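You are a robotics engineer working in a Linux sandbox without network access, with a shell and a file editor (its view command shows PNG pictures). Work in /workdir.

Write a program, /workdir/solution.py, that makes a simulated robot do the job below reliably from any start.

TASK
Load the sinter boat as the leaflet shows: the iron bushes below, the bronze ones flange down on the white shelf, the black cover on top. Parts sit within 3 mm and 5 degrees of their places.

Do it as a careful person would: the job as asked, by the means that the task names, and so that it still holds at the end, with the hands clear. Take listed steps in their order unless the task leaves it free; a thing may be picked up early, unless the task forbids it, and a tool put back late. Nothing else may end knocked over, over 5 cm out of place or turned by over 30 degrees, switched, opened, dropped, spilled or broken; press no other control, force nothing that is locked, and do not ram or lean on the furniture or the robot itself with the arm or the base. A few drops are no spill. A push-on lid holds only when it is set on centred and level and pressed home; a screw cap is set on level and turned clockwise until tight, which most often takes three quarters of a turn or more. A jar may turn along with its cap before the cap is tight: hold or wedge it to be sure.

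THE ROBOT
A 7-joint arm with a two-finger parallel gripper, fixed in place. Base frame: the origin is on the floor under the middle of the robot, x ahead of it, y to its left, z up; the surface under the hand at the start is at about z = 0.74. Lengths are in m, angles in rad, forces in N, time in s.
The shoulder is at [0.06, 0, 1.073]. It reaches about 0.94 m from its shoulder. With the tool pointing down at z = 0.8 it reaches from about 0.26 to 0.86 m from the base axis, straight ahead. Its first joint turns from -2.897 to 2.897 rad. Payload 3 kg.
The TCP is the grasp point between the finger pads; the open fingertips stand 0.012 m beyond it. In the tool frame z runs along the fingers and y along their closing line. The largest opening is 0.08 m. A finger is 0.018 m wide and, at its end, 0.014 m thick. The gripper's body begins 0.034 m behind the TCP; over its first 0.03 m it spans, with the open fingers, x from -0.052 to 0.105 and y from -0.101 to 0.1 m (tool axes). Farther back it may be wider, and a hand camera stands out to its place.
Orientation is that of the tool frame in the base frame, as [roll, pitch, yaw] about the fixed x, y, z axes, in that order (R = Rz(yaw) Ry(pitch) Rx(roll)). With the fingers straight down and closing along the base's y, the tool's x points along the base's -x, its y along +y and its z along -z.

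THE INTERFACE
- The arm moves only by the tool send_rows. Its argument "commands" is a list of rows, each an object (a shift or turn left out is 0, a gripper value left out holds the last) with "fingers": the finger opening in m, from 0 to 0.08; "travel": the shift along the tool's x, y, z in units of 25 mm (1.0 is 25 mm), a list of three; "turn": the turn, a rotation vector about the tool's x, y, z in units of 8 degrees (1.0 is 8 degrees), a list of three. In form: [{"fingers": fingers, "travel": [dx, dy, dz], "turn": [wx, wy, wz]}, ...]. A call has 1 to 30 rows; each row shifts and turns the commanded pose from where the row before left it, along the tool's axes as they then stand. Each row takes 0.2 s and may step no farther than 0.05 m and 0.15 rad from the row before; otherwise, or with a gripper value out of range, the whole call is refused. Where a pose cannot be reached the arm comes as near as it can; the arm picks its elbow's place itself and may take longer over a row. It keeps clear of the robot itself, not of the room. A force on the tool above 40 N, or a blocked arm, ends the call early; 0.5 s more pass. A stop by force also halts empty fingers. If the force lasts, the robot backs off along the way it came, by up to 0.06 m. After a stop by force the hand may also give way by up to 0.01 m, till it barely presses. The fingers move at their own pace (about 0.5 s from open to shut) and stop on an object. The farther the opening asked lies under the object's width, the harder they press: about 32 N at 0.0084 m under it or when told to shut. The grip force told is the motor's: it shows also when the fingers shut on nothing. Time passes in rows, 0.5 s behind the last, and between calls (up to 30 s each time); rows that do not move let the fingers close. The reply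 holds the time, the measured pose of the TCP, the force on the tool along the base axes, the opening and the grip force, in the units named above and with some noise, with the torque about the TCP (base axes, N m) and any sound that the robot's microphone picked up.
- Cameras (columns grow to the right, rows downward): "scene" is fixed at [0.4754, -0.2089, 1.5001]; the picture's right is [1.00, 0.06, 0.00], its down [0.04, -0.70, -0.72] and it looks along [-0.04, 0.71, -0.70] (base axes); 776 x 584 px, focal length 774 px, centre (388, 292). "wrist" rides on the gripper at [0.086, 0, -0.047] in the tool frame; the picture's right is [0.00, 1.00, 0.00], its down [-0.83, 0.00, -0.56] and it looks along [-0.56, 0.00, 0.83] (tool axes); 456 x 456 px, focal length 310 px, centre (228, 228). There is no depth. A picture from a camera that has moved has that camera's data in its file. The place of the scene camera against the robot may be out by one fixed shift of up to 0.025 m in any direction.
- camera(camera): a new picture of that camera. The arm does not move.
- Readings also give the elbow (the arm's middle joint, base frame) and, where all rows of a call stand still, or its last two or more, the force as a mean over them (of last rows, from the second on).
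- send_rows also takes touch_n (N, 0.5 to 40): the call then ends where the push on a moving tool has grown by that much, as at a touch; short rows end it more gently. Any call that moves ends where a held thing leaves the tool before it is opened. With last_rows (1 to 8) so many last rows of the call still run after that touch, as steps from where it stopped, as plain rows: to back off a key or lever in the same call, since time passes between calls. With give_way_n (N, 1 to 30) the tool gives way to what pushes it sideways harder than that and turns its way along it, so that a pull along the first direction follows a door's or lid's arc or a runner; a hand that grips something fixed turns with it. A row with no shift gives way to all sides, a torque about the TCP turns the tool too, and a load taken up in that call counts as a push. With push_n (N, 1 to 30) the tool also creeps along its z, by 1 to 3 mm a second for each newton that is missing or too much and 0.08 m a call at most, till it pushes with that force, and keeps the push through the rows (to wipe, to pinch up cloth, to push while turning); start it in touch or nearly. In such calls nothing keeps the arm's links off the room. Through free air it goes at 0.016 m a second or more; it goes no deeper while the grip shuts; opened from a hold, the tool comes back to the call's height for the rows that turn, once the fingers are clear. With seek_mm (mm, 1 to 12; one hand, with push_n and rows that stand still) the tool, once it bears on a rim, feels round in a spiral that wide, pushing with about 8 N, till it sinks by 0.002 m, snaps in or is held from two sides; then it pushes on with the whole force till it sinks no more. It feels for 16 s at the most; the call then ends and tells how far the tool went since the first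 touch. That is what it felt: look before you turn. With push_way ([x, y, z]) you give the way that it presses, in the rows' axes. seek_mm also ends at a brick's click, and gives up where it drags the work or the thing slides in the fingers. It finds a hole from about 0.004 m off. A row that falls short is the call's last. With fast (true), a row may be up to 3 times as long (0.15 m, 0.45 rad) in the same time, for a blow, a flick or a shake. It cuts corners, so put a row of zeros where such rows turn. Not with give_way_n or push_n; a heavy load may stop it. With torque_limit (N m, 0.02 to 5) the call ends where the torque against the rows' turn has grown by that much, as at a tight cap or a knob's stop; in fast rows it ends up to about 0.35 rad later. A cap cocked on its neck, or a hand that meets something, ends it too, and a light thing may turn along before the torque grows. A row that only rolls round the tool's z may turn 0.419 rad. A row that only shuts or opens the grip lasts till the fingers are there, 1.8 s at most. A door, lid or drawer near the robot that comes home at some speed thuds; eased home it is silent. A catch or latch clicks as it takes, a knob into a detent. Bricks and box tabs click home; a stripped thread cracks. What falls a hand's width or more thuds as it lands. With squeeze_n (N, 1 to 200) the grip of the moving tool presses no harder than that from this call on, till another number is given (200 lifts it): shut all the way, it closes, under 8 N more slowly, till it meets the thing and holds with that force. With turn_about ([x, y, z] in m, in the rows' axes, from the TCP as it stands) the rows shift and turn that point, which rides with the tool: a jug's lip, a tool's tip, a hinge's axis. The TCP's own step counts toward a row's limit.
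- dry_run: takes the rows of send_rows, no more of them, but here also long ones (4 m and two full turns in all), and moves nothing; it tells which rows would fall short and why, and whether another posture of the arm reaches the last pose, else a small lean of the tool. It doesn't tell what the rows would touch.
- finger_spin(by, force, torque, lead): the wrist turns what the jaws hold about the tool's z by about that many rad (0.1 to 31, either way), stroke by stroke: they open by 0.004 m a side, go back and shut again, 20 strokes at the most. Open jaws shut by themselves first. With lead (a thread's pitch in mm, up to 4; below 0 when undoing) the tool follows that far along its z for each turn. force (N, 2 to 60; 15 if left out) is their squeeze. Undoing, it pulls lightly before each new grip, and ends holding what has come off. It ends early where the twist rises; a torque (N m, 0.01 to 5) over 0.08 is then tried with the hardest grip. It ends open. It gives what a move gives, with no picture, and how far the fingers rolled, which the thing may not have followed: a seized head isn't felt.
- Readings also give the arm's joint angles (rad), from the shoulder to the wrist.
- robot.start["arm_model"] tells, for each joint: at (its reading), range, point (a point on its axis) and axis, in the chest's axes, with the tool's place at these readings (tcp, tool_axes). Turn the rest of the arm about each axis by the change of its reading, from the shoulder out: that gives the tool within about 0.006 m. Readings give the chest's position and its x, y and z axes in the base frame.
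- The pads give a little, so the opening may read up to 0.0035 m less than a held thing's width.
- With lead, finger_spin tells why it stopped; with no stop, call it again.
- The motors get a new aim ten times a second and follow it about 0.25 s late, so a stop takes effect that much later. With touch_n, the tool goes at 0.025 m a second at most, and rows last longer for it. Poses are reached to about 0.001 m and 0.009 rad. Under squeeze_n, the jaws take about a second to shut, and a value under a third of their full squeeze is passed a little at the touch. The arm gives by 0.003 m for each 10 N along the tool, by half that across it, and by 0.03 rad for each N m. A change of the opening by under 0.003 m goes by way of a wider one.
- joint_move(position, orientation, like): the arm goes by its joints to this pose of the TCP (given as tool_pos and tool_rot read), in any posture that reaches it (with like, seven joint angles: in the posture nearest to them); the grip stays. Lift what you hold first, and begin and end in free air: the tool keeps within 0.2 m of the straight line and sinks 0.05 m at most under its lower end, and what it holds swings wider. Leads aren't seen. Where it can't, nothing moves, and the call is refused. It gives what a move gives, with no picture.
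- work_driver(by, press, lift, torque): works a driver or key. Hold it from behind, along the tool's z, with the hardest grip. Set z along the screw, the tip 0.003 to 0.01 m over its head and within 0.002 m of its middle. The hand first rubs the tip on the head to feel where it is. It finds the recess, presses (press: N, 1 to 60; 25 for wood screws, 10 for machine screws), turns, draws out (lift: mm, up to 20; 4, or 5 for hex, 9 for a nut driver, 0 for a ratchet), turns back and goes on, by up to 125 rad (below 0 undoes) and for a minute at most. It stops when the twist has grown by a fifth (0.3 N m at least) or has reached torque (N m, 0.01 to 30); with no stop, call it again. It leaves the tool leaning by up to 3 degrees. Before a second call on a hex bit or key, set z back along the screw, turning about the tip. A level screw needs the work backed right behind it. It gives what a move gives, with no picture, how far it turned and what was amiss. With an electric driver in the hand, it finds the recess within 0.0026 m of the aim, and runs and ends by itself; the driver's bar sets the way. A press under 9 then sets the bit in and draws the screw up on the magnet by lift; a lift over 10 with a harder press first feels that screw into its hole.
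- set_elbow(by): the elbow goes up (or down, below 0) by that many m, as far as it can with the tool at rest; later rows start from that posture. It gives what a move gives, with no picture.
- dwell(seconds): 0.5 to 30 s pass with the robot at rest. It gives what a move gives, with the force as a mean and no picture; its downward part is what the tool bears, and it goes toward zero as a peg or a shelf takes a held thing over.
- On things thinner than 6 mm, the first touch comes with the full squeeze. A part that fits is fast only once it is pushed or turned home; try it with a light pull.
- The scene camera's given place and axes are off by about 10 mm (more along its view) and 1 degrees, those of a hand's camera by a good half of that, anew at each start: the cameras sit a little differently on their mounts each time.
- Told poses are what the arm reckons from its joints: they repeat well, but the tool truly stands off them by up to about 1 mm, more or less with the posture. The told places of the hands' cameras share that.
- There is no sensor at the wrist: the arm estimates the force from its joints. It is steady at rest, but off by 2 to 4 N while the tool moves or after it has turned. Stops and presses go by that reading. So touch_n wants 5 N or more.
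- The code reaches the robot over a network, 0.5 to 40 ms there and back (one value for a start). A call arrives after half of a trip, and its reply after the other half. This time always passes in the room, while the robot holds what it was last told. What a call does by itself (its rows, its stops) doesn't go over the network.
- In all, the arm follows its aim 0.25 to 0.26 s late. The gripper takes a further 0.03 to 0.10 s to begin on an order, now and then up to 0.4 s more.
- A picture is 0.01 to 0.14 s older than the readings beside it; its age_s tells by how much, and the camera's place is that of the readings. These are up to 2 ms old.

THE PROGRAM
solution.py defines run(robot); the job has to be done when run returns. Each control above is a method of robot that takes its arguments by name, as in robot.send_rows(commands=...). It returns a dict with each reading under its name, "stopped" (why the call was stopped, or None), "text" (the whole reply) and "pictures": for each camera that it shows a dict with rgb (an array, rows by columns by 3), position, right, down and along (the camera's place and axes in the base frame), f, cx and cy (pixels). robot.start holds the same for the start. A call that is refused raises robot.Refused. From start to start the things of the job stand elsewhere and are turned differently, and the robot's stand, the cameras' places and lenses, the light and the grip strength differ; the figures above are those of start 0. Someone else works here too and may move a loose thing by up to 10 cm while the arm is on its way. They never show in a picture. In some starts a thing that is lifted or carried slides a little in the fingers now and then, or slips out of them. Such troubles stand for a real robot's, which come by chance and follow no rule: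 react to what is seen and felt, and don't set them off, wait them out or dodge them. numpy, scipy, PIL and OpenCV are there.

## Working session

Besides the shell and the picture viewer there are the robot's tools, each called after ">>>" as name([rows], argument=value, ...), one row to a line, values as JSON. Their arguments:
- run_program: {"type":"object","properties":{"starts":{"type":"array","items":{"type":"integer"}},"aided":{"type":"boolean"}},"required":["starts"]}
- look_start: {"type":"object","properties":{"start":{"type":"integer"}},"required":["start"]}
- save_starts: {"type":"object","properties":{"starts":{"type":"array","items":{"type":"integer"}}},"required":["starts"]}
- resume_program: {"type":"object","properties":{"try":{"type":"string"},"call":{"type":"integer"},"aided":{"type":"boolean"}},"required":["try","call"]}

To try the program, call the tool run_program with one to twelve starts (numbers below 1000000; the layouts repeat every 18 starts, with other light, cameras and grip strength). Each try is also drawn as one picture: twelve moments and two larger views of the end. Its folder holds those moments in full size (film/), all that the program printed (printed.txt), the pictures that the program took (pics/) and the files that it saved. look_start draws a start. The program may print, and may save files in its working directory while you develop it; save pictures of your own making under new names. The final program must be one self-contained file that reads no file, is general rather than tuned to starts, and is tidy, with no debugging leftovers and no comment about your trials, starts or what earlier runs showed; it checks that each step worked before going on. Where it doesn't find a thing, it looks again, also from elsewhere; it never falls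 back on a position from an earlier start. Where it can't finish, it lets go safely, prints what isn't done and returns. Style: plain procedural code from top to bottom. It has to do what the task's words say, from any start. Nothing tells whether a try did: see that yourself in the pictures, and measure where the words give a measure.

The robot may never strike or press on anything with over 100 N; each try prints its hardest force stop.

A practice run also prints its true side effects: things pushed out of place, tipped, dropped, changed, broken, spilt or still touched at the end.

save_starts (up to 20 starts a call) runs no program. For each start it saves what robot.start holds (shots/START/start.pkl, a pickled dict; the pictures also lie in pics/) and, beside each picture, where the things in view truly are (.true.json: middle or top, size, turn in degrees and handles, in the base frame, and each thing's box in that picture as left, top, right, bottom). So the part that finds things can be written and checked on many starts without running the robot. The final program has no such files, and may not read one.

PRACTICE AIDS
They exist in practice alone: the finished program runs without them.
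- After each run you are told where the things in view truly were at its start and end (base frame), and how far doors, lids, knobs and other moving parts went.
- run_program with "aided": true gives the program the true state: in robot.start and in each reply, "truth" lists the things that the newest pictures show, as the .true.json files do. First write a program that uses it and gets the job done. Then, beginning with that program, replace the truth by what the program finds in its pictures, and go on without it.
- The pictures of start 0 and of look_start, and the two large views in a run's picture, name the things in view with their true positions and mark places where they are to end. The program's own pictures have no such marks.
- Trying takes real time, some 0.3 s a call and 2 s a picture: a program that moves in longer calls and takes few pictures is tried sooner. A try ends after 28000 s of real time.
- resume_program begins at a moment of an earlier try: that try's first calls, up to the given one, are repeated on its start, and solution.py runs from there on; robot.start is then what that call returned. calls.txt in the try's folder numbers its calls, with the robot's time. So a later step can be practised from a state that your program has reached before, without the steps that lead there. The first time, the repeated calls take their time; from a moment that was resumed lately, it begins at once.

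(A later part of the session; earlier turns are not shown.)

```bash
cd /workdir; cat src/e_find.py src/f_arm.py
```

```text
# ---------------------------------------------------------------- finding things

CELL = 0.003
LEVEL = (0.02, 0.02, 0.001, 0.002, 0.002, 0.1)
FREE = (0.01, 0.01, 0.006, 0.25, 0.25, 0.1)
UPRIGHT = (0.01, 0.01, 0.005, 0.001, 0.001, 0.001)
SLIDING = (0.003, 0.003, 0.00002, 0.0002, 0.0002, 0.02)
NEAR = (3, 2, 2, 1.5, 1.5)
WIDE = (8, 6, 5, 4, 3, 2, 1.5)
table = {}


def learn_table_colour(views):
    pixels = np.vstack([view["rgb"][60:340:6, ::6].reshape(-1, 3) for view in views])
    warmth = np.log((pixels[:, 0] + 3) / (pixels[:, 2] + 3))
    table["colour"] = np.median(pixels[warmth < np.quantile(warmth, 0.2) + 0.08], 0)


def band(x, low, high, soft=0.05):
    return np.clip(np.minimum(x - low, high - x) / soft + 0.5, 0, 1)


def colour(view, name):
    """From 0 to 1 for each pixel: how much it has that colour, judged against the blue table."""
    if "shades" not in view:
        rgb = np.log((cv2.GaussianBlur(view["rgb"], (0, 0), 0.8) + 3) / (table["colour"] + 3), dtype=np.float32)
        view["shades"] = rgb[..., 0] - rgb[..., 2], rgb[..., 1] - rgb[..., ::2].mean(-1), rgb.mean(-1)
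    warm, green, light = view["shades"]
    if name == "table":
        return band(warm, -0.2, 0.1)
    if name == "dark":
        return band(warm, 0.1, 0.34) * band(light, -3, -0.15, 0.2)
    if name == "white":
        return band(warm, 0.22, 0.46) * band(light, -0.1, 3, 0.2)
    if name == "prop":
        return band(warm, 0.44, 0.76) * band(green, 0, 1, 0.02)
    if name == "wood":
        return band(warm, 0.72, 1.3) * band(warm - 7 * green, 0.3, 0.82)
    if name == "bronze":
        return band(warm - 7 * green, 0.85, 9)
    return band(warm, -0.2, 0.3)


def bright_spots(view):
    """Small bright spots with darkness all round, as the boat's pegs are."""
    light = np.log(cv2.GaussianBlur(view["rgb"].mean(-1), (0, 0), 1) + 10)
    spots = np.zeros_like(light)
    for radius in (8, 13, 20):
        ring = cv2.circle(np.zeros((41, 41), np.uint8), (20, 20), radius, 1)
        spots = np.maximum(spots, np.clip((light - cv2.dilate(light, ring)) / 0.4, 0, 1))
    return spots


def busy_spots(view):
    """Where edges of more than one direction meet, as on a small part."""
    size = np.sqrt(norm(view["slant"]))[..., None]
    slant = view["slant"] / (size + 1e-6) ** 2 * np.clip(size / view["faint"] - 0.7, 0, 2)
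    return cv2.GaussianBlur(norm(slant), (0, 0), 5) - norm(cv2.GaussianBlur(slant, (0, 0), 5))


def plan_view(views, paint, z, area, others=()):
    """What paint gives for the views, laid on the level z over a square area (middle, half side)."""
    n = int(2 * area[1] / CELL)
    total, weight = np.zeros((n, n), np.float32), np.full((n, n), 0.05, np.float32)
    for view in views:
        h, w = view["rgb"].shape[:2]
        pixels = np.stack(np.meshgrid(np.arange(4, w, 8) - 0.5, np.arange(4, h, 8) - 0.5), -1)
        ground = at_height(view, pixels, z)
        clear = in_sight(view, ground.reshape(-1, 3), blockers(view, others)).reshape(pixels.shape[:2])
        clear = cv2.erode(clear.astype(np.float32), np.ones((3, 3)))
        clear *= np.minimum(0.4 / norm(ground - camera(view)["pos"]), 1.5) ** 2
        clear = cv2.resize(clear, (w, h)) * (1 if view["tool"] else 8)
        corners = np.float32([[0.3, 0.3], [0.7, 0.3], [0.7, 0.7], [0.3, 0.7]]) * np.float32([w, h])
        cells = (at_height(view, corners, z)[:, :2] - area[0][:2] + area[1]) / CELL
        warp = cv2.getPerspectiveTransform(corners, np.float32(cells))
        total += cv2.warpPerspective(np.float32(paint(view) * clear), warp, (n, n))
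        weight += cv2.warpPerspective(clear, warp, (n, n))
    return total / weight


def peaks(score, area, z, least, apart, most):
    """The highest places of a plan view: (point, row, column)."""
    size = 2 * int(apart / CELL) + 1
    rows, columns = np.nonzero((score >= cv2.dilate(score, np.ones((size, size)))) & (score > least))
    found = []
    for i in np.argsort(-score[rows, columns]):
        point = np.r_[area[0][:2] - area[1] + CELL * np.array([columns[i], rows[i]]), z]
        if len(found) < most and all(norm(point - other[0]) > apart for other in found):
            found.append((point, rows[i], columns[i]))
    return found


def stencil(patches, rim):
    """A filter that takes the mean over the patches (x, y, half sizes) less that of a rim round them."""
    y, x = (np.mgrid[-80:81, -80:81] * CELL).astype(np.float32)
    beyond = np.min([np.maximum(abs(x - px) - hx, abs(y - py) - hy) for px, py, hx, hy in patches], 0)
    inner, outer = beyond <= 0, (beyond > CELL) & (beyond < 0.016)
    return np.float32(inner / inner.sum() - rim * outer / outer.sum())


def match(plan, pattern, area, z, least, most, angles=np.arange(0, 180, 3.0)):
    """Places and headings at which the pattern fits the plan view best."""
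    scores = np.array([cv2.filter2D(plan, -1, cv2.warpAffine(
        pattern, cv2.getRotationMatrix2D((80, 80), -angle, 1), (161, 161)),
        borderType=cv2.BORDER_CONSTANT) for angle in angles])
    return [(point, np.radians(angles[scores[:, row, column].argmax()]))
            for point, row, column in peaks(scores.max(0), area, z, least, 0.03, most)]


def showing(views, point, others=(), most=5):
    """The views that show a point best."""
    good = [v for v in views if in_sight(v, np.array([point]), blockers(v, others))[0]]
    return sorted(good, key=lambda v: -zoom(v, point))[:most]


def highest(bodies, least=-np.inf):
    return max((body for body in bodies if body["score"] > least), key=lambda body: body["score"], default=None)


def best_of(bodies, views, others=()):
    """The body that the pictures bear out best, with that measure as its "score"."""
    return highest([dict(body, score=agreement(body, views, others)) for body in bodies])


def boat_in(view, guess, span=0.021):
    """The boat as one view shows it, whatever the error of the camera's place."""
    play = (0.02, 0.02, 0.02, 0.02, 0.02, 0.03)
    shifts = grid(span, 2 / zoom(view, guess["pos"]))
    boats = [slide_onto(shifted(guess, k * span * UP), [view], shifts)[0] for k in (-0.6, -0.3, 0, 0.3, 0.6)]
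    return best_of([fit(boat, [view], play, reaches=(5, 4, 3, 2, 1.5, 1.5)) for boat in boats], [view])


def find_boat(view):
    area = (np.zeros(3), 1.0)
    plan = plan_view([view], bright_spots, TABLE + 0.033, area)
    plan = cv2.GaussianBlur(cv2.dilate(plan, np.ones((3, 3))), (0, 0), 1)
    pegs = stencil([(x, 0, CELL, CELL) for x in (-END, -PITCH, 0, PITCH, END)], 0)
    boats = [boat_in(view, thing("boat", point, about_z(angle)))
             for point, angle in match(plan, pegs, area, TABLE + 0.004, 0.25, 6)]
    return highest(boats, 0.45)


def find_leaflet(views, area):
    """The leaflet, by its lower edge, which faces the robot."""
    plan = plan_view(views, lambda view: colour(view, "white"), TABLE, area)
    pattern = stencil([(0, 0.018, 0.213, 0.018)], 1.5)
    pattern[88:] = np.maximum(pattern[88:], 0)
    angles = np.degrees(heading(area[0])) - 90 + np.arange(-48, 49, 2.0)
    found = []
    for point, angle in match(plan, pattern, area, TABLE, 0.4, 3, angles):
        sheet = thing("leaflet", point, about_z(angle) @ turn([LEAFLET_SLOPE, 0, 0]))
        near = showing(views, point + 0.03 * UP, most=7)
        found.append(best_of([fit(sheet, near, LEVEL, reaches=(12, 10) + WIDE)], near))
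    return highest(found, 0.2)


def find_slab(kind, views, area, others, level):
    """The tray, the rest, the shelf or the cover; the last two may lie aslant."""
    name, top = {"tray": ("dark", 0.006), "rest": ("wood", 0.012),
                 "shelf": ("white", 0.016), "cover": ("dark", 0.018)}[kind]
    plan = plan_view(views, lambda v: colour(v, name), level + top, area, others)
    pattern = stencil([(x, y, hx, hy) for x, y, _, _, hx, hy in solids(kind, "blocks")], 0.7)
    found = []
    for point, angle in match(plan, pattern, area, level, 0.15 if kind == "rest" else 0.3, 4):
        body = thing(kind, point, about_z(angle))
        near = showing(views, point + 0.03 * UP, others)
        if not near:
            continue
        if kind in FLAT:
            found.append(settle_plate(body, near, others, level))
        else:
            body = slide_onto(body, near, grid(0.012, 0.002), others)[0]
            found.append(best_of([fit(body, near, LEVEL, others, WIDE)], near, others))
    return [body for body in found if body["score"] > 0.35 and (kind not in FLAT or plausible(body, views, others))]


def settle_plate(guess, views, others, level):
    """Tries the guess and the ways a plate can lie near it on that level, and keeps the best."""
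    flat = thing(guess["kind"], np.r_[guess["pos"][:2], level], about_z(heading(guess["rot"][:, 0])))

    def lying(roll, pitch, height, yaw=0.0):
        return dict(shifted(flat, height * UP), rot=flat["rot"] @ about_z(yaw) @ turn([roll, pitch, 0]))

    def settled(bodies):
        return best_of([fit(body, views, FREE, others, WIDE) for body in bodies], views, others)

    ways = [(0, 0, 0), (0, 0, 0.014), (0.35, 0, 0.01), (-0.35, 0, 0.01), (0, 0.09, 0.01), (0, -0.09, 0.01)]
    near = grid(0.012, 0.002)
    best = settled(slide_onto(body, views, near, others)[0] for body in [guess] + [lying(*way) for way in ways])
    if best["score"] > 0.55:
        return best
    propped = [lying(0, pitch, height, yaw) for pitch in (-0.45, -0.3, -0.18, 0.18, 0.3, 0.45)
               for height in (0.008, 0.03) for yaw in (-0.05, 0, 0.05)]
    far = grid(0.1, 0.007) * [1, 0.2, 0]
    likeliest = sorted((slide_onto(body, views, far @ body["rot"].T, others) for body in propped),
                       key=lambda option: -option[1])
    return highest([best, settled(body for body, _ in likeliest[:6])])


def plausible(body, views, others=()):
    """Whether the body has room where it is thought to be, and the pictures show its colour there."""
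    kind = body["kind"]
    needed = 0.007 if kind in ROUND else 0.0
    if middle(body)[2] < TABLE + needed or any(gap(other, middle(body), False) < needed for other in others):
        return False
    if kind in FLAT:
        points = at(body, [(x, y, PLATE) for x in np.linspace(-0.1, 0.1, 11) for y in (-0.02, 0.02)])
    else:
        points = at(body, [(0.007 * np.cos(t), 0.007 * np.sin(t), MIDDLE[kind] * k)
                           for t in range(6) for k in (0.4, 1.0, 1.6)])
    name = {"shelf": "white", "cover": "dark"}.get(kind, kind)
    shares = [sample(colour(view, name), project(view, points))[in_sight(view, points, blockers(view, others))]
              for view in showing(views, middle(body) + 0.01 * UP)]
    shares = np.concatenate(shares + [np.zeros(1)])
    return shares.mean() > (0.75 if kind == "iron" else 0.5)


def resting_ways(kind):
    """The ways a round part can rest: its axis, and the height of its middle."""
    def ring(angle, count, span=2 * np.pi):
        return [about_z(span * k / count) @ [np.sin(angle), 0, np.cos(angle)] for k in range(count)]

    if kind == "iron":
        return [(UP, 0.014)] + [(a, 0.017) for a in ring(0.3, 5)] + [(a, 0.012) for a in ring(1.57, 12, np.pi)]
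    if kind == "bronze":
        return ([(UP, 0.009), (-UP, 0.013)] + [(a, 0.012) for a in ring(0.3, 6)]
                + [(a, 0.0125) for a in ring(1.91, 30)])
    return [(UP, 0.025)] + [(a, 0.011) for a in ring(1.57, 36)]


def upended(bush):
    """An iron bush, which is the same from both ends, with the other end for its foot."""
    return dict(bush, pos=at(bush, [0, 0, 0.028]), rot=bush["rot"] * [1, -1, -1])


def grounded(body, views, others):
    """The body with its score, which is lessened where it would sink into the table or float."""
    lowest = at(body, rims(body["kind"]))[:, 2].min()
    sunk, afloat = TABLE - lowest, min(0.008, lowest - floor_under(middle(body), others))
    return dict(body, score=agreement(body, views, others) - 25 * max(0, sunk - 0.0025, afloat - 0.0035))


def settle_round(guess, views, others, level):
    """Tries the guess and the ways a round part can rest near it on that level, and keeps the best."""
    kind, point = guess["kind"], middle(guess)
    span = 0.02 if kind == "prop" else 0.012
    step = max(0.0012, 1.6 / max(zoom(view, point) for view in views))

    def slid(axis, height):
        body = thing(kind, np.r_[point[:2], level + height] - MIDDLE[kind] * axis, axes_along(axis))
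        return slide_onto(body, views, grid(span, step, (0, 0.005)), others)

    def freed(body):
        return grounded(fit(body, views, FREE, others, (3,) + NEAR), views, others)

    ways = resting_ways(kind)
    standing = slid(*ways[0])[0]
    upright = grounded(fit(standing, views, UPRIGHT, others, NEAR), views, others)
    other = highest(map(freed, [standing, guess]))
    if other["score"] < 0.75:
        likeliest = sorted((slid(*way) for way in ways[1:]), key=lambda option: -option[1])[:6]
        other = highest([other] + [freed(body) for body, _ in likeliest])
    if upright["score"] > other["score"] - 0.025:
        return upright
    return upended(other) if kind == "iron" and other["rot"][2, 2] < 0 else other


def overlap(a, b):
    return norm(middle(a) - middle(b)) < 0.019


def bare_table(views, area):
    """1 in the cells of the area's plan view that show the table's top."""
    blue = plan_view(views, lambda view: colour(view, "table"), TABLE, area)
    return cv2.morphologyEx(np.uint8(blue > 0.6), cv2.MORPH_OPEN, np.ones((7, 7)))


def table_outline(bare, corner):
    """The corners of the table's top."""
    patches = cv2.findContours(bare, cv2.RETR_EXTERNAL, cv2.CHAIN_APPROX_SIMPLE)[0]
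    hull = cv2.convexHull(max(patches, key=cv2.contourArea))
    return np.float32(corner[:2] + CELL * hull.reshape(-1, 2))


def on_the_table(points):
    return min(cv2.pointPolygonTest(table["outline"], (float(x), float(y)), True) for x, y, _ in points) > 0.008


def find_round(kind, views, area, others, level):
    """All bushes or props of one kind on that level of the area that are not among the others."""
    paint = busy_spots if kind == "iron" else lambda view: colour(view, kind)
    plan = plan_view(views, paint, level + 0.016, area, [b for b in others if b["kind"] == "leaflet"])
    plan = cv2.GaussianBlur(plan, (0, 0), 1 if kind == "iron" else 2)
    found = []
    for point, _, _ in peaks(plan, area, level + 0.016, 0.2 if kind == "iron" else 0.3, 0.015, 80):
        near = showing(views, point + 0.012 * UP, others, 4)
        taken = any(gap(other, point, False) < 0.004 for other in list(others) + found)
        if taken or not near or not on_the_table([point]) or norm(point[:2]) > 1.02:
            continue
        body = settle_round(thing(kind, np.r_[point[:2], level]), near, others, level)
        if body["score"] > 0.24 and plausible(body, near, others):
            found.append(body)
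    return found
# ---------------------------------------------------------------- the arm

DOWN = np.diag([-1.0, 1.0, -1.0])
SPIN_RANGE = (-1.9, 3.5)
WRIST = (0.2067, 0.088)  # the wrist's middle lies so far behind the TCP, and so far off the tool's axis
STRETCH = 0.719  # and at most so far from the shoulder
arm = {}


class Trouble(Exception):
    """A step did not go as planned."""


class Hopeless(Exception):
    """The job cannot be finished."""


def read(reply):
    arm["tool"] = pose(reply["tool_pos"], Rotation.from_euler("xyz", reply["tool_rot"]).as_matrix())
    arm["opening"] = reply["grip_width"]
    arm["force"] = np.array(reply["contact_force"])
    arm["joints"] = np.array(reply["joint angles"])


def connect(robot):
    model, chest = robot.start["arm_model"], robot.start["chest position"]
    arm.clear()
    arm.update(robot=robot, held=None, rest=np.array(model["at"]), limits=np.array(model["range"]),
               points=np.array(model["point"]) + chest, axes=unit(np.array(model["axis"])))
    read(robot.start)
    arm["home"] = arm["aim"] = arm["tool"]
    arm["shoulder"] = arm["points"][1]
    lens = make_view(robot.start["pictures"]["wrist"])
    arm["lens"] = pose(within(arm["tool"], lens["given_pos"]), arm["tool"]["rot"].T @ lens["given_rot"])


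def forward(joints):
    """The tool's pose at these joint angles, and its rates of change with them."""
    rot, shift, points, axes = np.eye(3), np.zeros(3), [], []
    for point, axis, angle in zip(arm["points"], arm["axes"], joints - arm["rest"]):
        points.append(rot @ point + shift)
        axes.append(rot @ axis)
        rot = rot @ turn(axis * angle)
        shift = points[-1] - rot @ point
    tool = pose(rot @ arm["home"]["pos"] + shift, rot @ arm["home"]["rot"])
    return tool, np.hstack([np.cross(axes, tool["pos"] - points), axes]).T


def to_polar(tool):
    """A pose as bearing, radius, height, spin and the two parts of its slant."""
    out = tool["pos"] - arm["shoulder"]
    bearing = heading(out)
    rot = about_z(-bearing) @ tool["rot"] @ DOWN.T
    axis = np.cross(UP, rot[:, 2])
    slant = unit(axis) * np.arctan2(norm(axis), rot[2, 2])
    half = np.mean(SPIN_RANGE)
    spin = half + wrap(heading((turn(-slant) @ rot)[:, 0]) - half)
    return np.array([bearing, norm(out[:2]), tool["pos"][2], spin, slant[0], slant[1]])


def from_polar(bearing, radius, height, spin=0.0, slant_side=0.0, slant_in=0.0):
    pos = arm["shoulder"] * [1, 1, 0] + about_z(bearing) @ [radius, 0, height]
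    return pose(pos, about_z(bearing) @ turn([slant_side, slant_in, 0]) @ about_z(spin) @ DOWN)


def spare_reach(tool):
    """How much farther the wrist could go from the shoulder."""
    to_wrist = tool["pos"] - WRIST[0] * tool["rot"][:, 2] - arm["shoulder"]
    along = to_wrist @ tool["rot"][:, 2]
    return STRETCH - np.hypot(np.sqrt(to_wrist @ to_wrist - along ** 2) - WRIST[1], along)


def plain_posture(tool):
    """Rough joint angles for a pose, with the elbow up."""
    bearing, radius, _, spin, _, _ = to_polar(tool)
    return np.array([bearing, 2.2 * radius - 0.9, 0, 3.2 - 2.4 * radius, 0, 1.4, -spin])


def in_reach(tool):
    _, radius, _, spin, _, _ = to_polar(tool)
    if not SPIN_RANGE[0] < spin < SPIN_RANGE[1] or radius < 0.24 or spare_reach(tool) < 0:
        return False
    low, high = arm["limits"].T + [[0.04], [-0.04]]
    joints = plain_posture(tool)
    scale = np.array([1, 1, 1, 0.25, 0.25, 0.25])
    free = np.array([1, 1, 0.5, 1, 1, 1, 1])
    for _ in range(40):
        now, rates = forward(joints)
        miss = np.r_[tool["pos"] - now["pos"], turn_between(now["rot"], tool["rot"])] * scale
        if norm(miss) < 0.0005:
            return True
        rates = rates * scale[:, None] * free
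        step = free * (rates.T @ np.linalg.solve(rates @ rates.T + (1e-5 + 0.02 * norm(miss)) * np.eye(6), miss))
        joints = np.clip(joints + step / max(1, 2 * np.abs(step).max()), low, high)
    return False


def between(a, b, step=0.04, angle=0.13):
    """Poses from a to b: a straight line for short ways, an arc round the robot for long ones."""
    way, twist = b["pos"] - a["pos"], turn_between(a["rot"], b["rot"])
    if norm(way[:2]) < 0.12 and norm(twist) < 0.25:
        n = int(max(norm(way) / step, norm(twist) / angle)) + 1
        return [pose(a["pos"] + way * k / n, turn(twist * k / n) @ a["rot"]) for k in range(1, n + 1)]
    p, q = to_polar(a), to_polar(b)
    change = np.abs(q - p)
    length = norm(change[:3] * [max(p[1], q[1]), 1, 1])
    n = int(max(length / step, (change[0] + change[3] + norm(change[4:])) / angle)) + 1
    return [from_polar(*(p + (q - p) * k / n)) for k in range(1, n + 1)]


def rows_through(poses, last):
    rows = []
    for nxt in poses:
        rows.append({"travel": (within(last, nxt["pos"]) / 0.025).tolist(),
                     "turn": (turn_between(last["rot"], nxt["rot"]) @ last["rot"] / np.radians(8)).tolist()})
        last = nxt
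    return rows


def send(poses, fingers=None, from_row=0, **options):
    """Moves the tool through the poses; tells why it stopped early, or None."""
    for first in range(0, len(poses), 30):
        part = poses[first:first + 30]
        rows = rows_through(part, arm["aim"])
        if fingers is not None and 0 <= from_row - first < 30:
            rows[from_row - first]["fingers"] = float(fingers)
        try:
            reply = arm["robot"].send_rows(commands=rows, **options)
        except arm["robot"].Refused as refusal:
            raise Trouble("a move was refused: %s" % refusal)
        read(reply)
        miss = arm["tool"]["pos"] - part[-1]["pos"]
        twist = turn_between(part[-1]["rot"], arm["tool"]["rot"])
        if reply["stopped"] or norm(miss) > 0.012:
            arm["aim"] = arm["tool"]
            return reply["stopped"] or "fell short"
        arm["aim"] = pose(part[-1]["pos"] + 0.25 * miss, turn(0.25 * twist) @ part[-1]["rot"])
    return None


def move(poses, fingers=None, from_row=0):
    why = send(poses + poses[-1:], fingers, from_row)
    if why:
        raise Trouble("a move stopped: %s" % why)


def straight(goal, step=0.03):
    move(between(arm["aim"], goal, step))


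def rise(by):
    """Lifts the tool by that much, or as far as the arm can."""
    top = shifted(arm["tool"], by * UP)
    send(between(arm["aim"], top, 0.03) + [top])


def feel(goal, force=7.0):
    """Moves the tool slowly in a line until it is there or touches; tells how far it fell short."""
    send(between(arm["aim"], goal, 0.0025), touch_n=force)
    return norm(goal["pos"] - arm["tool"]["pos"])


def set_fingers(opening):
    send([arm["aim"]] * 2, opening)


def untwist():
    """Lifts the hand high over the table and brings the arm back to its plain posture there."""
    rise(0.1)
    bearing, _, _, spin, _, _ = to_polar(arm["tool"])
    high = from_polar(bearing, 0.5, 1.12, spin)
    send(between(arm["aim"], high))
    try:
        read(arm["robot"].joint_move(position=high["pos"].tolist(), like=plain_posture(high).tolist(),
                                     orientation=Rotation.from_matrix(high["rot"]).as_euler("xyz").tolist()))
    except arm["robot"].Refused as refusal:
        print("The arm keeps its posture:", refusal)
    arm["aim"] = arm["tool"]


def snap():
    """A picture of the hand camera."""
    picture = arm["robot"].camera(camera="wrist")["pictures"]["wrist"]
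    view = make_view(picture, arm["opening"])
    rot = view["given_rot"] @ arm["lens"]["rot"].T
    view["tool"] = pose(view["given_pos"] - rot @ arm["lens"]["pos"], rot)
    return view
```

```bash
cd /workdir; cat src/g_plan.py
```

```text
# ---------------------------------------------------------------- planning

world = {"fixed": [], "loose": [], "loaded": []}
snags = []  # poses of the tool from which taking a part went wrong
BOX_MARKS = np.array([(x, y, z) for x in (-1, 1) for y in (-1, 1) for z in np.linspace(-1, 1, 4)])
# A gap to a flat support may be smaller than others; the leaflet is given a wide berth.
TRUST = {"table": 4, "tray": 4, "fixture": 2, "boat": 2, "rest": 3, "leaflet": 0.4}
GRIP_HEIGHTS = {"iron": (0.020, 0.024), "bronze": (0.0185, 0.021, 0.0235), "prop": (0.033, 0.039)}
TIPS = np.radians([0, -16, 16, -24, 24, -32, 32])
EASY_SPIN = np.pi / 2


def things(*but):
    return [body for group in world.values() for body in group if not any(body is b for b in but)]


@functools.lru_cache(maxsize=64)
def hand_shape(opening):
    """Middles, half sizes and edge points of the hand's boxes, with a margin round its body."""
    boxes = hand_boxes(opening)
    middles, halves = boxes.mean(1), (boxes[:, 1] - boxes[:, 0]) / 2
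    halves[6:] += 0.002
    return middles, halves, (middles[:, None] + halves[:, None] * BOX_MARKS).reshape(-1, 3)


def room(tool, opening, bodies):
    """The hand's least gap to the table and the bodies, each weighed by its trust."""
    middles, halves, corners = hand_shape(opening)
    corners = at(tool, corners)
    lowest = corners[:, 2].min()
    least = TRUST["table"] * (lowest - TABLE)
    for body in sorted(bodies, key=lambda body: norm(body["pos"] - tool["pos"])):
        if least <= 0 or norm(body["pos"] - tool["pos"]) > 0.55:
            break
        points = at(body, rims(body["kind"]))
        if points[:, 2].max() > lowest - 0.04:
            apart = outside(np.abs(within(tool, points)[:, None] - middles) - halves).min()
            least = min(least, TRUST.get(body["kind"], 1) * min(apart, gap(body, corners).min()))
    return least


def room_for(part, bodies):
    """The least gap between a thing and the table or the bodies."""
    points = at(part, rims(part["kind"]))
    gaps = [min(gap(body, points).min(), gap(part, at(body, rims(body["kind"]))).min())
            for body in bodies if norm(body["pos"] - part["pos"]) < 0.5]
    return min(gaps + [points[:, 2].min() - TABLE])


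def crowding(space):
    return 1.5 * max(0.0, 1 - space / 0.008) ** 2 + 6 * (space < 0.002)


def carried(tool, grip):
    """Where a thing is, given its pose in the tool's axes."""
    return thing(grip["kind"], at(tool, grip["pos"]), tool["rot"] @ grip["rot"])


def grip_on(tool, part):
    return thing(part["kind"], within(tool, part["pos"]), tool["rot"].T @ part["rot"])


def tool_for(grip, place):
    rot = place["rot"] @ grip["rot"].T
    return pose(place["pos"] - rot @ grip["pos"], rot)


def endwise(grip):
    """Whether the pads meet a bush or prop at its ends or rims, so that it cannot be stood up."""
    return grip["kind"] in ROUND and abs(grip["rot"][1, 2]) > 0.25


@functools.lru_cache(maxsize=None)
def pad_marks(kind, by_the_ends):
    """Points of a part that the pads may meet, each with the radius of the part round it."""
    if kind in FLAT:
        return np.array([(x, y, z, 0) for x in np.arange(-0.104, 0.105, 0.004)
                         for y in (-0.027, 0.027) for z in np.arange(0, 0.009, 0.002)])
    if by_the_ends:
        return np.array([(r * np.cos(t), r * np.sin(t), z, 0) for _, _, z0, z1, radius in solids(kind, "rods")
                         for z in np.linspace(z0, z1, 12) for r in (0.7 * radius, radius)
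                         for t in np.arange(24) * np.pi / 12])
    return np.array([(0, 0, z, radius) for _, _, z0, z1, radius in solids(kind, "rods")
                     for z in np.arange(z0, z1, 0.001)])


def bite(grip):
    """Where the pads meet a part: its width there, its offset between them, the length in touch."""
    marks = pad_marks(grip["kind"], endwise(grip))
    x, y, z = at(grip, marks[:, :3]).T
    on_pads = (np.abs(x) < 0.008) & (z > -0.009) & (z < 0.011)
    if not on_pads.any():
        return 0.0, 0.0, 0.0
    sides = np.array([y + marks[:, 3], marks[:, 3] - y])[:, on_pads]
    left, right = sides.max(1)
    touching = (sides > sides.max(1, keepdims=True) - 0.0012).sum(1).min()
    return left + right, (left - right) / 2, 0.001 * touching * (left + right > 0.015)


def flange_risk(tool, part, width):
    """The cost of the fingers passing close to a bronze bush's flange as they shut on its shank."""
    on_shank = part["kind"] == "bronze" and width < 0.022 and not endwise(grip_on(tool, part))
    return 1500 * max(0, 0.0045 - room(tool, 0.03, [part])) if on_shank else 0.0


def snag_risk(tool):
    """The cost of closing the same way, or at the same height, as where taking a part went wrong."""
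    return sum(4 * (abs(tool["rot"][:, 1] @ snag["rot"][:, 1]) > 0.9) + (abs((tool["pos"] - snag["pos"])[2]) < 0.0015)
               for snag in snags if norm(tool["pos"] - snag["pos"]) < 0.015)


def lever(tool, part):
    """How far a plate's middle lies to the side of the fingers, so that its weight may swing it."""
    return norm((middle(part) - tool["pos"])[:2]) if part["kind"] in FLAT else 0.0


def tipped(part, angle):
    """A standing part tipped over the edge of its foot, about its own x."""
    edge = at(part, [0, -np.sign(angle) * solids(part["kind"], "rods")[0][4], 0])
    rot = turn(angle * part["rot"][:, 0])
    return thing(part["kind"], edge + rot @ (part["pos"] - edge), rot @ part["rot"])


def round_holds(part):
    """A bush or prop as it may be held, its y along the closing line; the fingers may tip a tall one."""
    ends = [part] + ([upended(part)] if part["kind"] == "iron" and lean(part) > 1 else [])
    tips = TIPS if part["kind"] == "prop" and lean(part) < 0.1 else TIPS[:1]
    for body in ends:
        axis = body["rot"][:, 2]
        across = np.cross(UP, axis if norm(axis[:2]) > 0.1 else body["pos"] - arm["shoulder"])
        across = unit(across - axis * (across @ axis))
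        for angle in np.radians(np.arange(0, 360, 15)):
            y = turn(axis * angle) @ across
            held = thing(body["kind"], body["pos"], np.column_stack([np.cross(y, axis), y, axis]))
            if abs(y[2]) < 0.45:
                yield from ((3 * bool(tip) + 4 * abs(tip), tipped(held, tip)) for tip in tips)


def round_grasps(part):
    """Ways to take a bush or prop across its axis: cost, tool, and the part as it is then held."""
    for extra, held in round_holds(part):
        for tilt in np.radians(np.arange(-136, 137, 8)):
            rot = held["rot"] @ DOWN @ turn([0, tilt, 0])
            for k, height in enumerate(GRIP_HEIGHTS[part["kind"]] if rot[2, 2] < -0.6 else ()):
                for short, lower in ((0, 0), (0.005, 0), (0.009, 0), (0.012, 0), (0.013, 0.005), (0.015, 0.006)):
                    cost = extra + 2 * abs(tilt) + 1 + rot[2, 2] + abs(rot[2, 1]) + 0.15 * k + 60 * short + 200 * lower
                    yield cost, pose(at(held, [0, 0, height - lower]) - short * rot[:, 2], rot), held


def end_grasps(part):
    """Ways to take a lying bush or prop by its ends."""
    axis = part["rot"][:, 2]
    centre = at(part, [0, 0, solids(part["kind"], "rods")[-1][3] / 2])
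    for y in (axis, -axis) if abs(axis[2]) < 0.45 else ():
        x = unit(np.cross(y, UP))
        for tilt in np.radians(np.arange(-48, 49, 8)):
            rot = np.column_stack([x, y, np.cross(x, y)]) @ DOWN @ turn([0, tilt, 0])
            for short in (0, 0.005, 0.009, 0.012):
                yield 6 + 2 * abs(tilt) + 60 * short, pose(centre - short * rot[:, 2], rot), part


def skew_grasps(part):
    """Ways to get hold of a lying bush or prop askew, good only for moving it to a better spot."""
    angles = itertools.product(range(0, 360, 15), (0, -20, 20), range(-48, 49, 12))
    for yaw, skew, tilt in np.radians(list(angles)) if abs(part["rot"][2, 2]) < 0.45 else ():
        tool = pose(middle(part), about_z(yaw) @ turn([skew, 0, 0]) @ DOWN @ turn([0, tilt, 0]))
        if endwise(grip_on(tool, part)):
            yield 12 + 2 * abs(tilt) + 6 * abs(skew), tool, part


def plate_grasps(part):
    """Ways to take a plate across its width."""
    for half_turn in (0, np.pi):
        held = dict(part, rot=part["rot"] @ about_z(half_turn))
        for tilt in np.radians([0, -8, 8, -16, 16, 24, 32, 40]):
            for skew in np.radians([0, -5, 5, -9, 9, -12, 12]):
                rot = held["rot"] @ turn([skew, 0, 0]) @ DOWN @ turn([0, tilt, 0])
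                for x in (0, -0.012, 0.012, -0.032, 0.032, -0.078, 0.078):
                    for y in (0, -0.005, 0.005, -0.008, 0.008):
                        for z in (0.006, 0.009):
                            cost = 2 * abs(tilt) + 4 * abs(skew) + 40 * abs(x) + 30 * abs(y) + 40 * z
                            yield cost, pose(at(held, [x, y, z]), rot), held


def plan_place(grip, place, opening):
    """The cost and the tool's pose for setting the held part at its place; None if there is no way."""
    options = []
    for angle in np.radians(np.arange(0, 360, 15 if grip["kind"] in ROUND else 180)):
        tool = tool_for(grip, dict(place, rot=about_z(angle) @ place["rot"]))
        options.append((0.5 * abs(np.sin(angle)) + 0.05 * abs(to_polar(tool)[3] - EASY_SPIN), tool))
    best = None
    for cost, tool in sorted(options, key=lambda option: option[0]):
        if best and cost >= best[0]:
            break
        space = room(tool, opening, things())
        if space > 0.003 and (not best or cost + crowding(space) < best[0]) and in_reach(tool):
            best = (cost + crowding(space), tool)
    return best


def way_out(tool, opening, held, others):
    """The shift, mostly none, after which hand and part can rise past the loaded plates; or None."""
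    roofs = [body for body in others if "step" in body and body["kind"] in FLAT
             and gap(body, middle(held)) < 0.15 and body["pos"][2] > middle(held)[2]]
    lifts = np.outer(np.arange(0.008, 0.13, 0.006), UP) if roofs else []
    if any(room(shifted(tool, lift), opening, roofs) < 0.003 for lift in lifts):
        return None
    for aside in [np.zeros(3)] + [about_z(k * np.pi / 4) @ [length, 0, 0.002]
                                  for length in (0.015, 0.03, 0.05) for k in range(8)]:
        moved = shifted(held, aside)
        if (all(room_for(shifted(moved, lift), roofs) > 0.004 for lift in lifts)
                and (not aside.any() or min(room_for(moved, others), room(shifted(tool, aside), opening, others)) > 0)):
            return aside
    return None


def squared(grip):
    """The grip once the pads have turned the part parallel to themselves."""
    x, y = grip["rot"][:, 0], np.array([0.0, 1.0, 0.0])
    return grip if endwise(grip) else dict(grip, rot=np.column_stack([x, y, np.cross(x, y)]))


def plan_grasp(part, place=None, without=()):
    """The best way to take the part, and whether it can go straight to the place; or None."""
    others, best, placings = things(part, *without), None, {}
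    families = (round_grasps, end_grasps, skew_grasps) if part["kind"] in ROUND else (plate_grasps,)
    options = [option for family in families for option in family(part)]
    for cost, tool, held in sorted(options, key=lambda option: option[0]):
        if best and cost >= best["cost"]:
            break
        spare = spare_reach(tool)
        if spare < 0.001:
            continue
        cost += snag_risk(tool)
        width, offset, _ = bite(grip_on(tool, part))
        for slack in (0.015, 0.008):
            opening = round(min(0.08, width + 2 * abs(offset) + slack), 3)
            lift = max(0, TABLE + 0.0013 - at(tool, hand_shape(opening)[2])[:, 2].min())
            trial = shifted(tool, lift * UP)
            grip = grip_on(trial, held)
            width, offset, touching = bite(grip)
            total = (cost + 40 * (0.015 - slack) + 60 * max(0, 0.012 - touching) + 30 * max(0, 0.02 - spare)
                     + 200 * max(0, 0.004 - spare) + 0.05 * abs(to_polar(trial)[3] - EASY_SPIN))
            if touching < 0.003 + 0.1 * lever(trial, part) or lift > 0.014 or best and total >= best["cost"]:
                continue
            space = room(trial, opening, others)
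            if space < (0.002 if part["kind"] in ROUND else 0.001) or room(trial, opening, [part]) < 0.002:
                continue
            grip["pos"][1] -= offset
            square = abs(trial["rot"][:, 1] @ part["rot"][:, 2]) < 0.05
            firm = square and touching > 0.0035 and lever(trial, part) < 0.04
            key = tuple(np.round(np.r_[grip["pos"] * 500, grip["rot"][2] * 30, firm]))
            if key not in placings:
                placings[key] = firm and place and plan_place(grip, place, round(width + 0.008, 3))
            tilt = 0 if endwise(grip) else np.arctan2(grip["rot"][0, 2], -grip["rot"][2, 2])
            detour = 3 + 5 * max(0, tilt - 0.85, -0.6 - tilt)
            total += crowding(space) + flange_risk(trial, part, width)
            total += placings[key][0] if placings[key] else detour
            if (not best or total < best["cost"]) and in_reach(trial):
                aside = way_out(trial, opening, held, others)
                if aside is not None:
                    best = {"cost": total, "tool": trial, "opening": opening, "width": width,
                            "grip": squared(grip), "direct": bool(placings[key]), "aside": aside}
    return best


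def slide_starts(plate, side, way):
    """Poses from which shut fingers can push a plate's side or drag it by its top, each with its options."""
    for spin, tilt in itertools.product(np.pi / 2 * np.arange(4), (0, 0.3, -0.3)):
        rot = about_z(heading(way) + spin) @ DOWN @ turn([0, tilt, 0])
        tips = hand_shape(0.0)[2][:2 * len(BOX_MARKS)] @ rot.T
        over = (0.002 - tips[:, 2].min()) * UP
        yield pose(side - ((tips @ way).max() + 0.004) * way + over, rot), {"touch_n": 12}
        if not tilt and middle(plate)[2] < TABLE + PLATE:
            yield pose(at(plate, [PITCH / 2, 0, PLATE]) + over, rot), {"push_n": 8}


def plan_slide(plate):
    """The start, the shift and the options of a slide after which the plate can be taken; or None."""
    others = things(plate)
    sides = at(plate, [(-0.105, 0, 0), (0.105, 0, 0), (0, -0.027, 0), (0, 0.027, 0)])
    for length, side in itertools.product((0.03, 0.045, 0.06, 0.09, 0.13, 0.18), sides):
        way = unit((plate["pos"] - side) * [1, 1, 0])
        shifts = np.outer(np.linspace(0, length, 12), way)
        gaps = [room_for(shifted(plate, shift + 0.002 * UP), others) for shift in shifts]
        if min(gaps) < min(0, gaps[0]) - 0.002 or not on_the_table(sides + shifts[-1]):
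            continue
        starts = [(first, options) for first, options in slide_starts(plate, side, way)
                  if room(first, 0.0, [plate]) > 0.001 and in_reach(first) and in_reach(shifted(first, shifts[-1]))
                  and all(room(shifted(first, shift), 0.0, others) > 0.002 for shift in shifts)]
        grasp = starts and plan_grasp(shifted(plate, shifts[-1]), None, [plate])
        if grasp and grasp["cost"] < 10:
            return starts[0][0], shifts[-1], starts[0][1]
    return None


def free_table(points):
    """How far round each point the table was seen to be bare."""
    return sample(table["free"], (points - table["corner"])[:, :2] / CELL)


def plan_set_down(grip, opening):
    """The tool's pose for standing the held part on a free spot of the table, as upright as can be."""
    rows, columns = np.nonzero(table["free"][::6, ::6] > 0.045)
    spots = table["corner"] + 6 * CELL * np.column_stack([columns, rows, 0 * rows])
    radius = norm((spots - arm["shoulder"])[:, :2])
    spots = spots[(radius > 0.42) & (radius < 0.72)]
    space = np.min([gap(body, spots + 0.01 * UP) for body in things()], 0)
    space = np.minimum(space, free_table(spots))
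    spots = spots[np.argsort(0.1 * norm(spots - arm["tool"]["pos"]) - np.minimum(space, 0.11))][:150:3]
    wanted = np.pi / 2 if endwise(grip) else 0.0
    tilts = sorted(np.radians(np.arange(-48, 53, 2)), key=lambda tilt: 0.1 * abs(tilt)
                   + abs(lean({"rot": DOWN @ turn([0, tilt, 0]) @ grip["rot"]}) - wanted))
    for tilt in tilts:
        for spot in spots:
            for spin in (0, EASY_SPIN, np.pi, -EASY_SPIN):
                rot = about_z(heading(spot - arm["shoulder"]) + spin) @ DOWN @ turn([0, tilt, 0])
                tool = pose(spot - rot @ grip["pos"], rot)
                foot = at(carried(tool, grip), rims(grip["kind"]))
                hand = at(tool, hand_shape(opening)[2])
                tool = shifted(tool, (TABLE - min(foot[:, 2].min(), hand[:, 2].min() - 0.001)) * UP)
                if (to_polar(tool)[1] > 0.4 and free_table(foot).min() > 0.025
                        and room(tool, opening, things()) > 0.0035
                        and room_for(shifted(carried(tool, grip), 0.02 * UP), things()) > 0.015 and in_reach(tool)):
                    return tool
    raise Trouble("no free spot on the table")


def viewpoint(point, distance, spin, unlike=()):
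    """A free pose, near the given spin, from which the camera sees the point otherwise than those views."""
    bearing, options = heading(point - arm["shoulder"]), []
    plates = [body for body in things() if body["kind"] in FLAT and 0.004 < gap(body, point) < 0.1]
    for turned in spin + np.pi / 8 * np.arange(-12, 13):
        for tilt in (0.2, 0.0, 0.45, -0.25):
            rot = about_z(bearing + turned) @ DOWN @ turn([0, tilt, 0])
            ray = rot @ arm["lens"]["rot"] @ unit(np.array([0, -0.2, 1]))
            alike = sum(ray @ unit(point - camera(view)["pos"]) > 0.93 for view in unlike)
            hidden = any(hidden_by(plate, point[None], point - distance * ray, -0.003)[0] for plate in plates)
            for farther in (1, 1.25, 1.6):
                cost = 0.3 * abs(turned - spin) + 0.8 * abs(tilt - 0.2) + farther + 2 * alike + 3 * hidden
                options.append((cost, pose(point - farther * distance * ray - rot @ arm["lens"]["pos"], rot)))
    for _, tool in sorted(options, key=lambda option: option[0]):
        if spare_reach(tool) > 0.01 and room(tool, 0.08, things()) > 0.015 and in_reach(tool):
            return tool
    raise Trouble("no place to look from")


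def go(goal, fingers=None):
    """Takes the tool up, across and down to the goal, no higher than it needs to pass clear."""
    if abs(arm["joints"][2]) > (1.9 if arm["held"] else 1.3):
        untwist()
    start, opening = arm["aim"], round(max(arm["opening"], fingers or 0), 3)
    step = 0.025 if arm["held"] else 0.04

    def clear(tool):
        part = arm["held"] and carried(tool, arm["held"])
        return (room(tool, opening, things()) > 0.012
                and (not part or room_for(part, things()) > 0.012 + lever(tool, part)))

    lifts = (0, 0.02, 0.04, 0.06, 0.09, 0.13, 0.18, 0.25)
    for steepest, lift, radius in itertools.product((1.0, 0.06, 0.0), lifts, (1.0, 0.6, 0.45)):
        height = max(start["pos"][2], goal["pos"][2]) + lift
        ends = [shifted(tool, min(steepest, height - tool["pos"][2]) * UP) for tool in (start, goal)]
        inner = [from_polar(p[0], min(p[1], radius), height, *p[3:]) for p in map(to_polar, ends)]
        across = [ends[0]]
        for stop in inner + ends[1:]:
            across += between(across[-1], stop, step)
        if all(map(clear, across)) and all(map(in_reach, across[::2])):
            up = between(start, ends[0], 0.025)
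            return move(up + across + between(ends[1], goal, 0.025), fingers, len(up))
    raise Trouble("no clear way for the hand")
```

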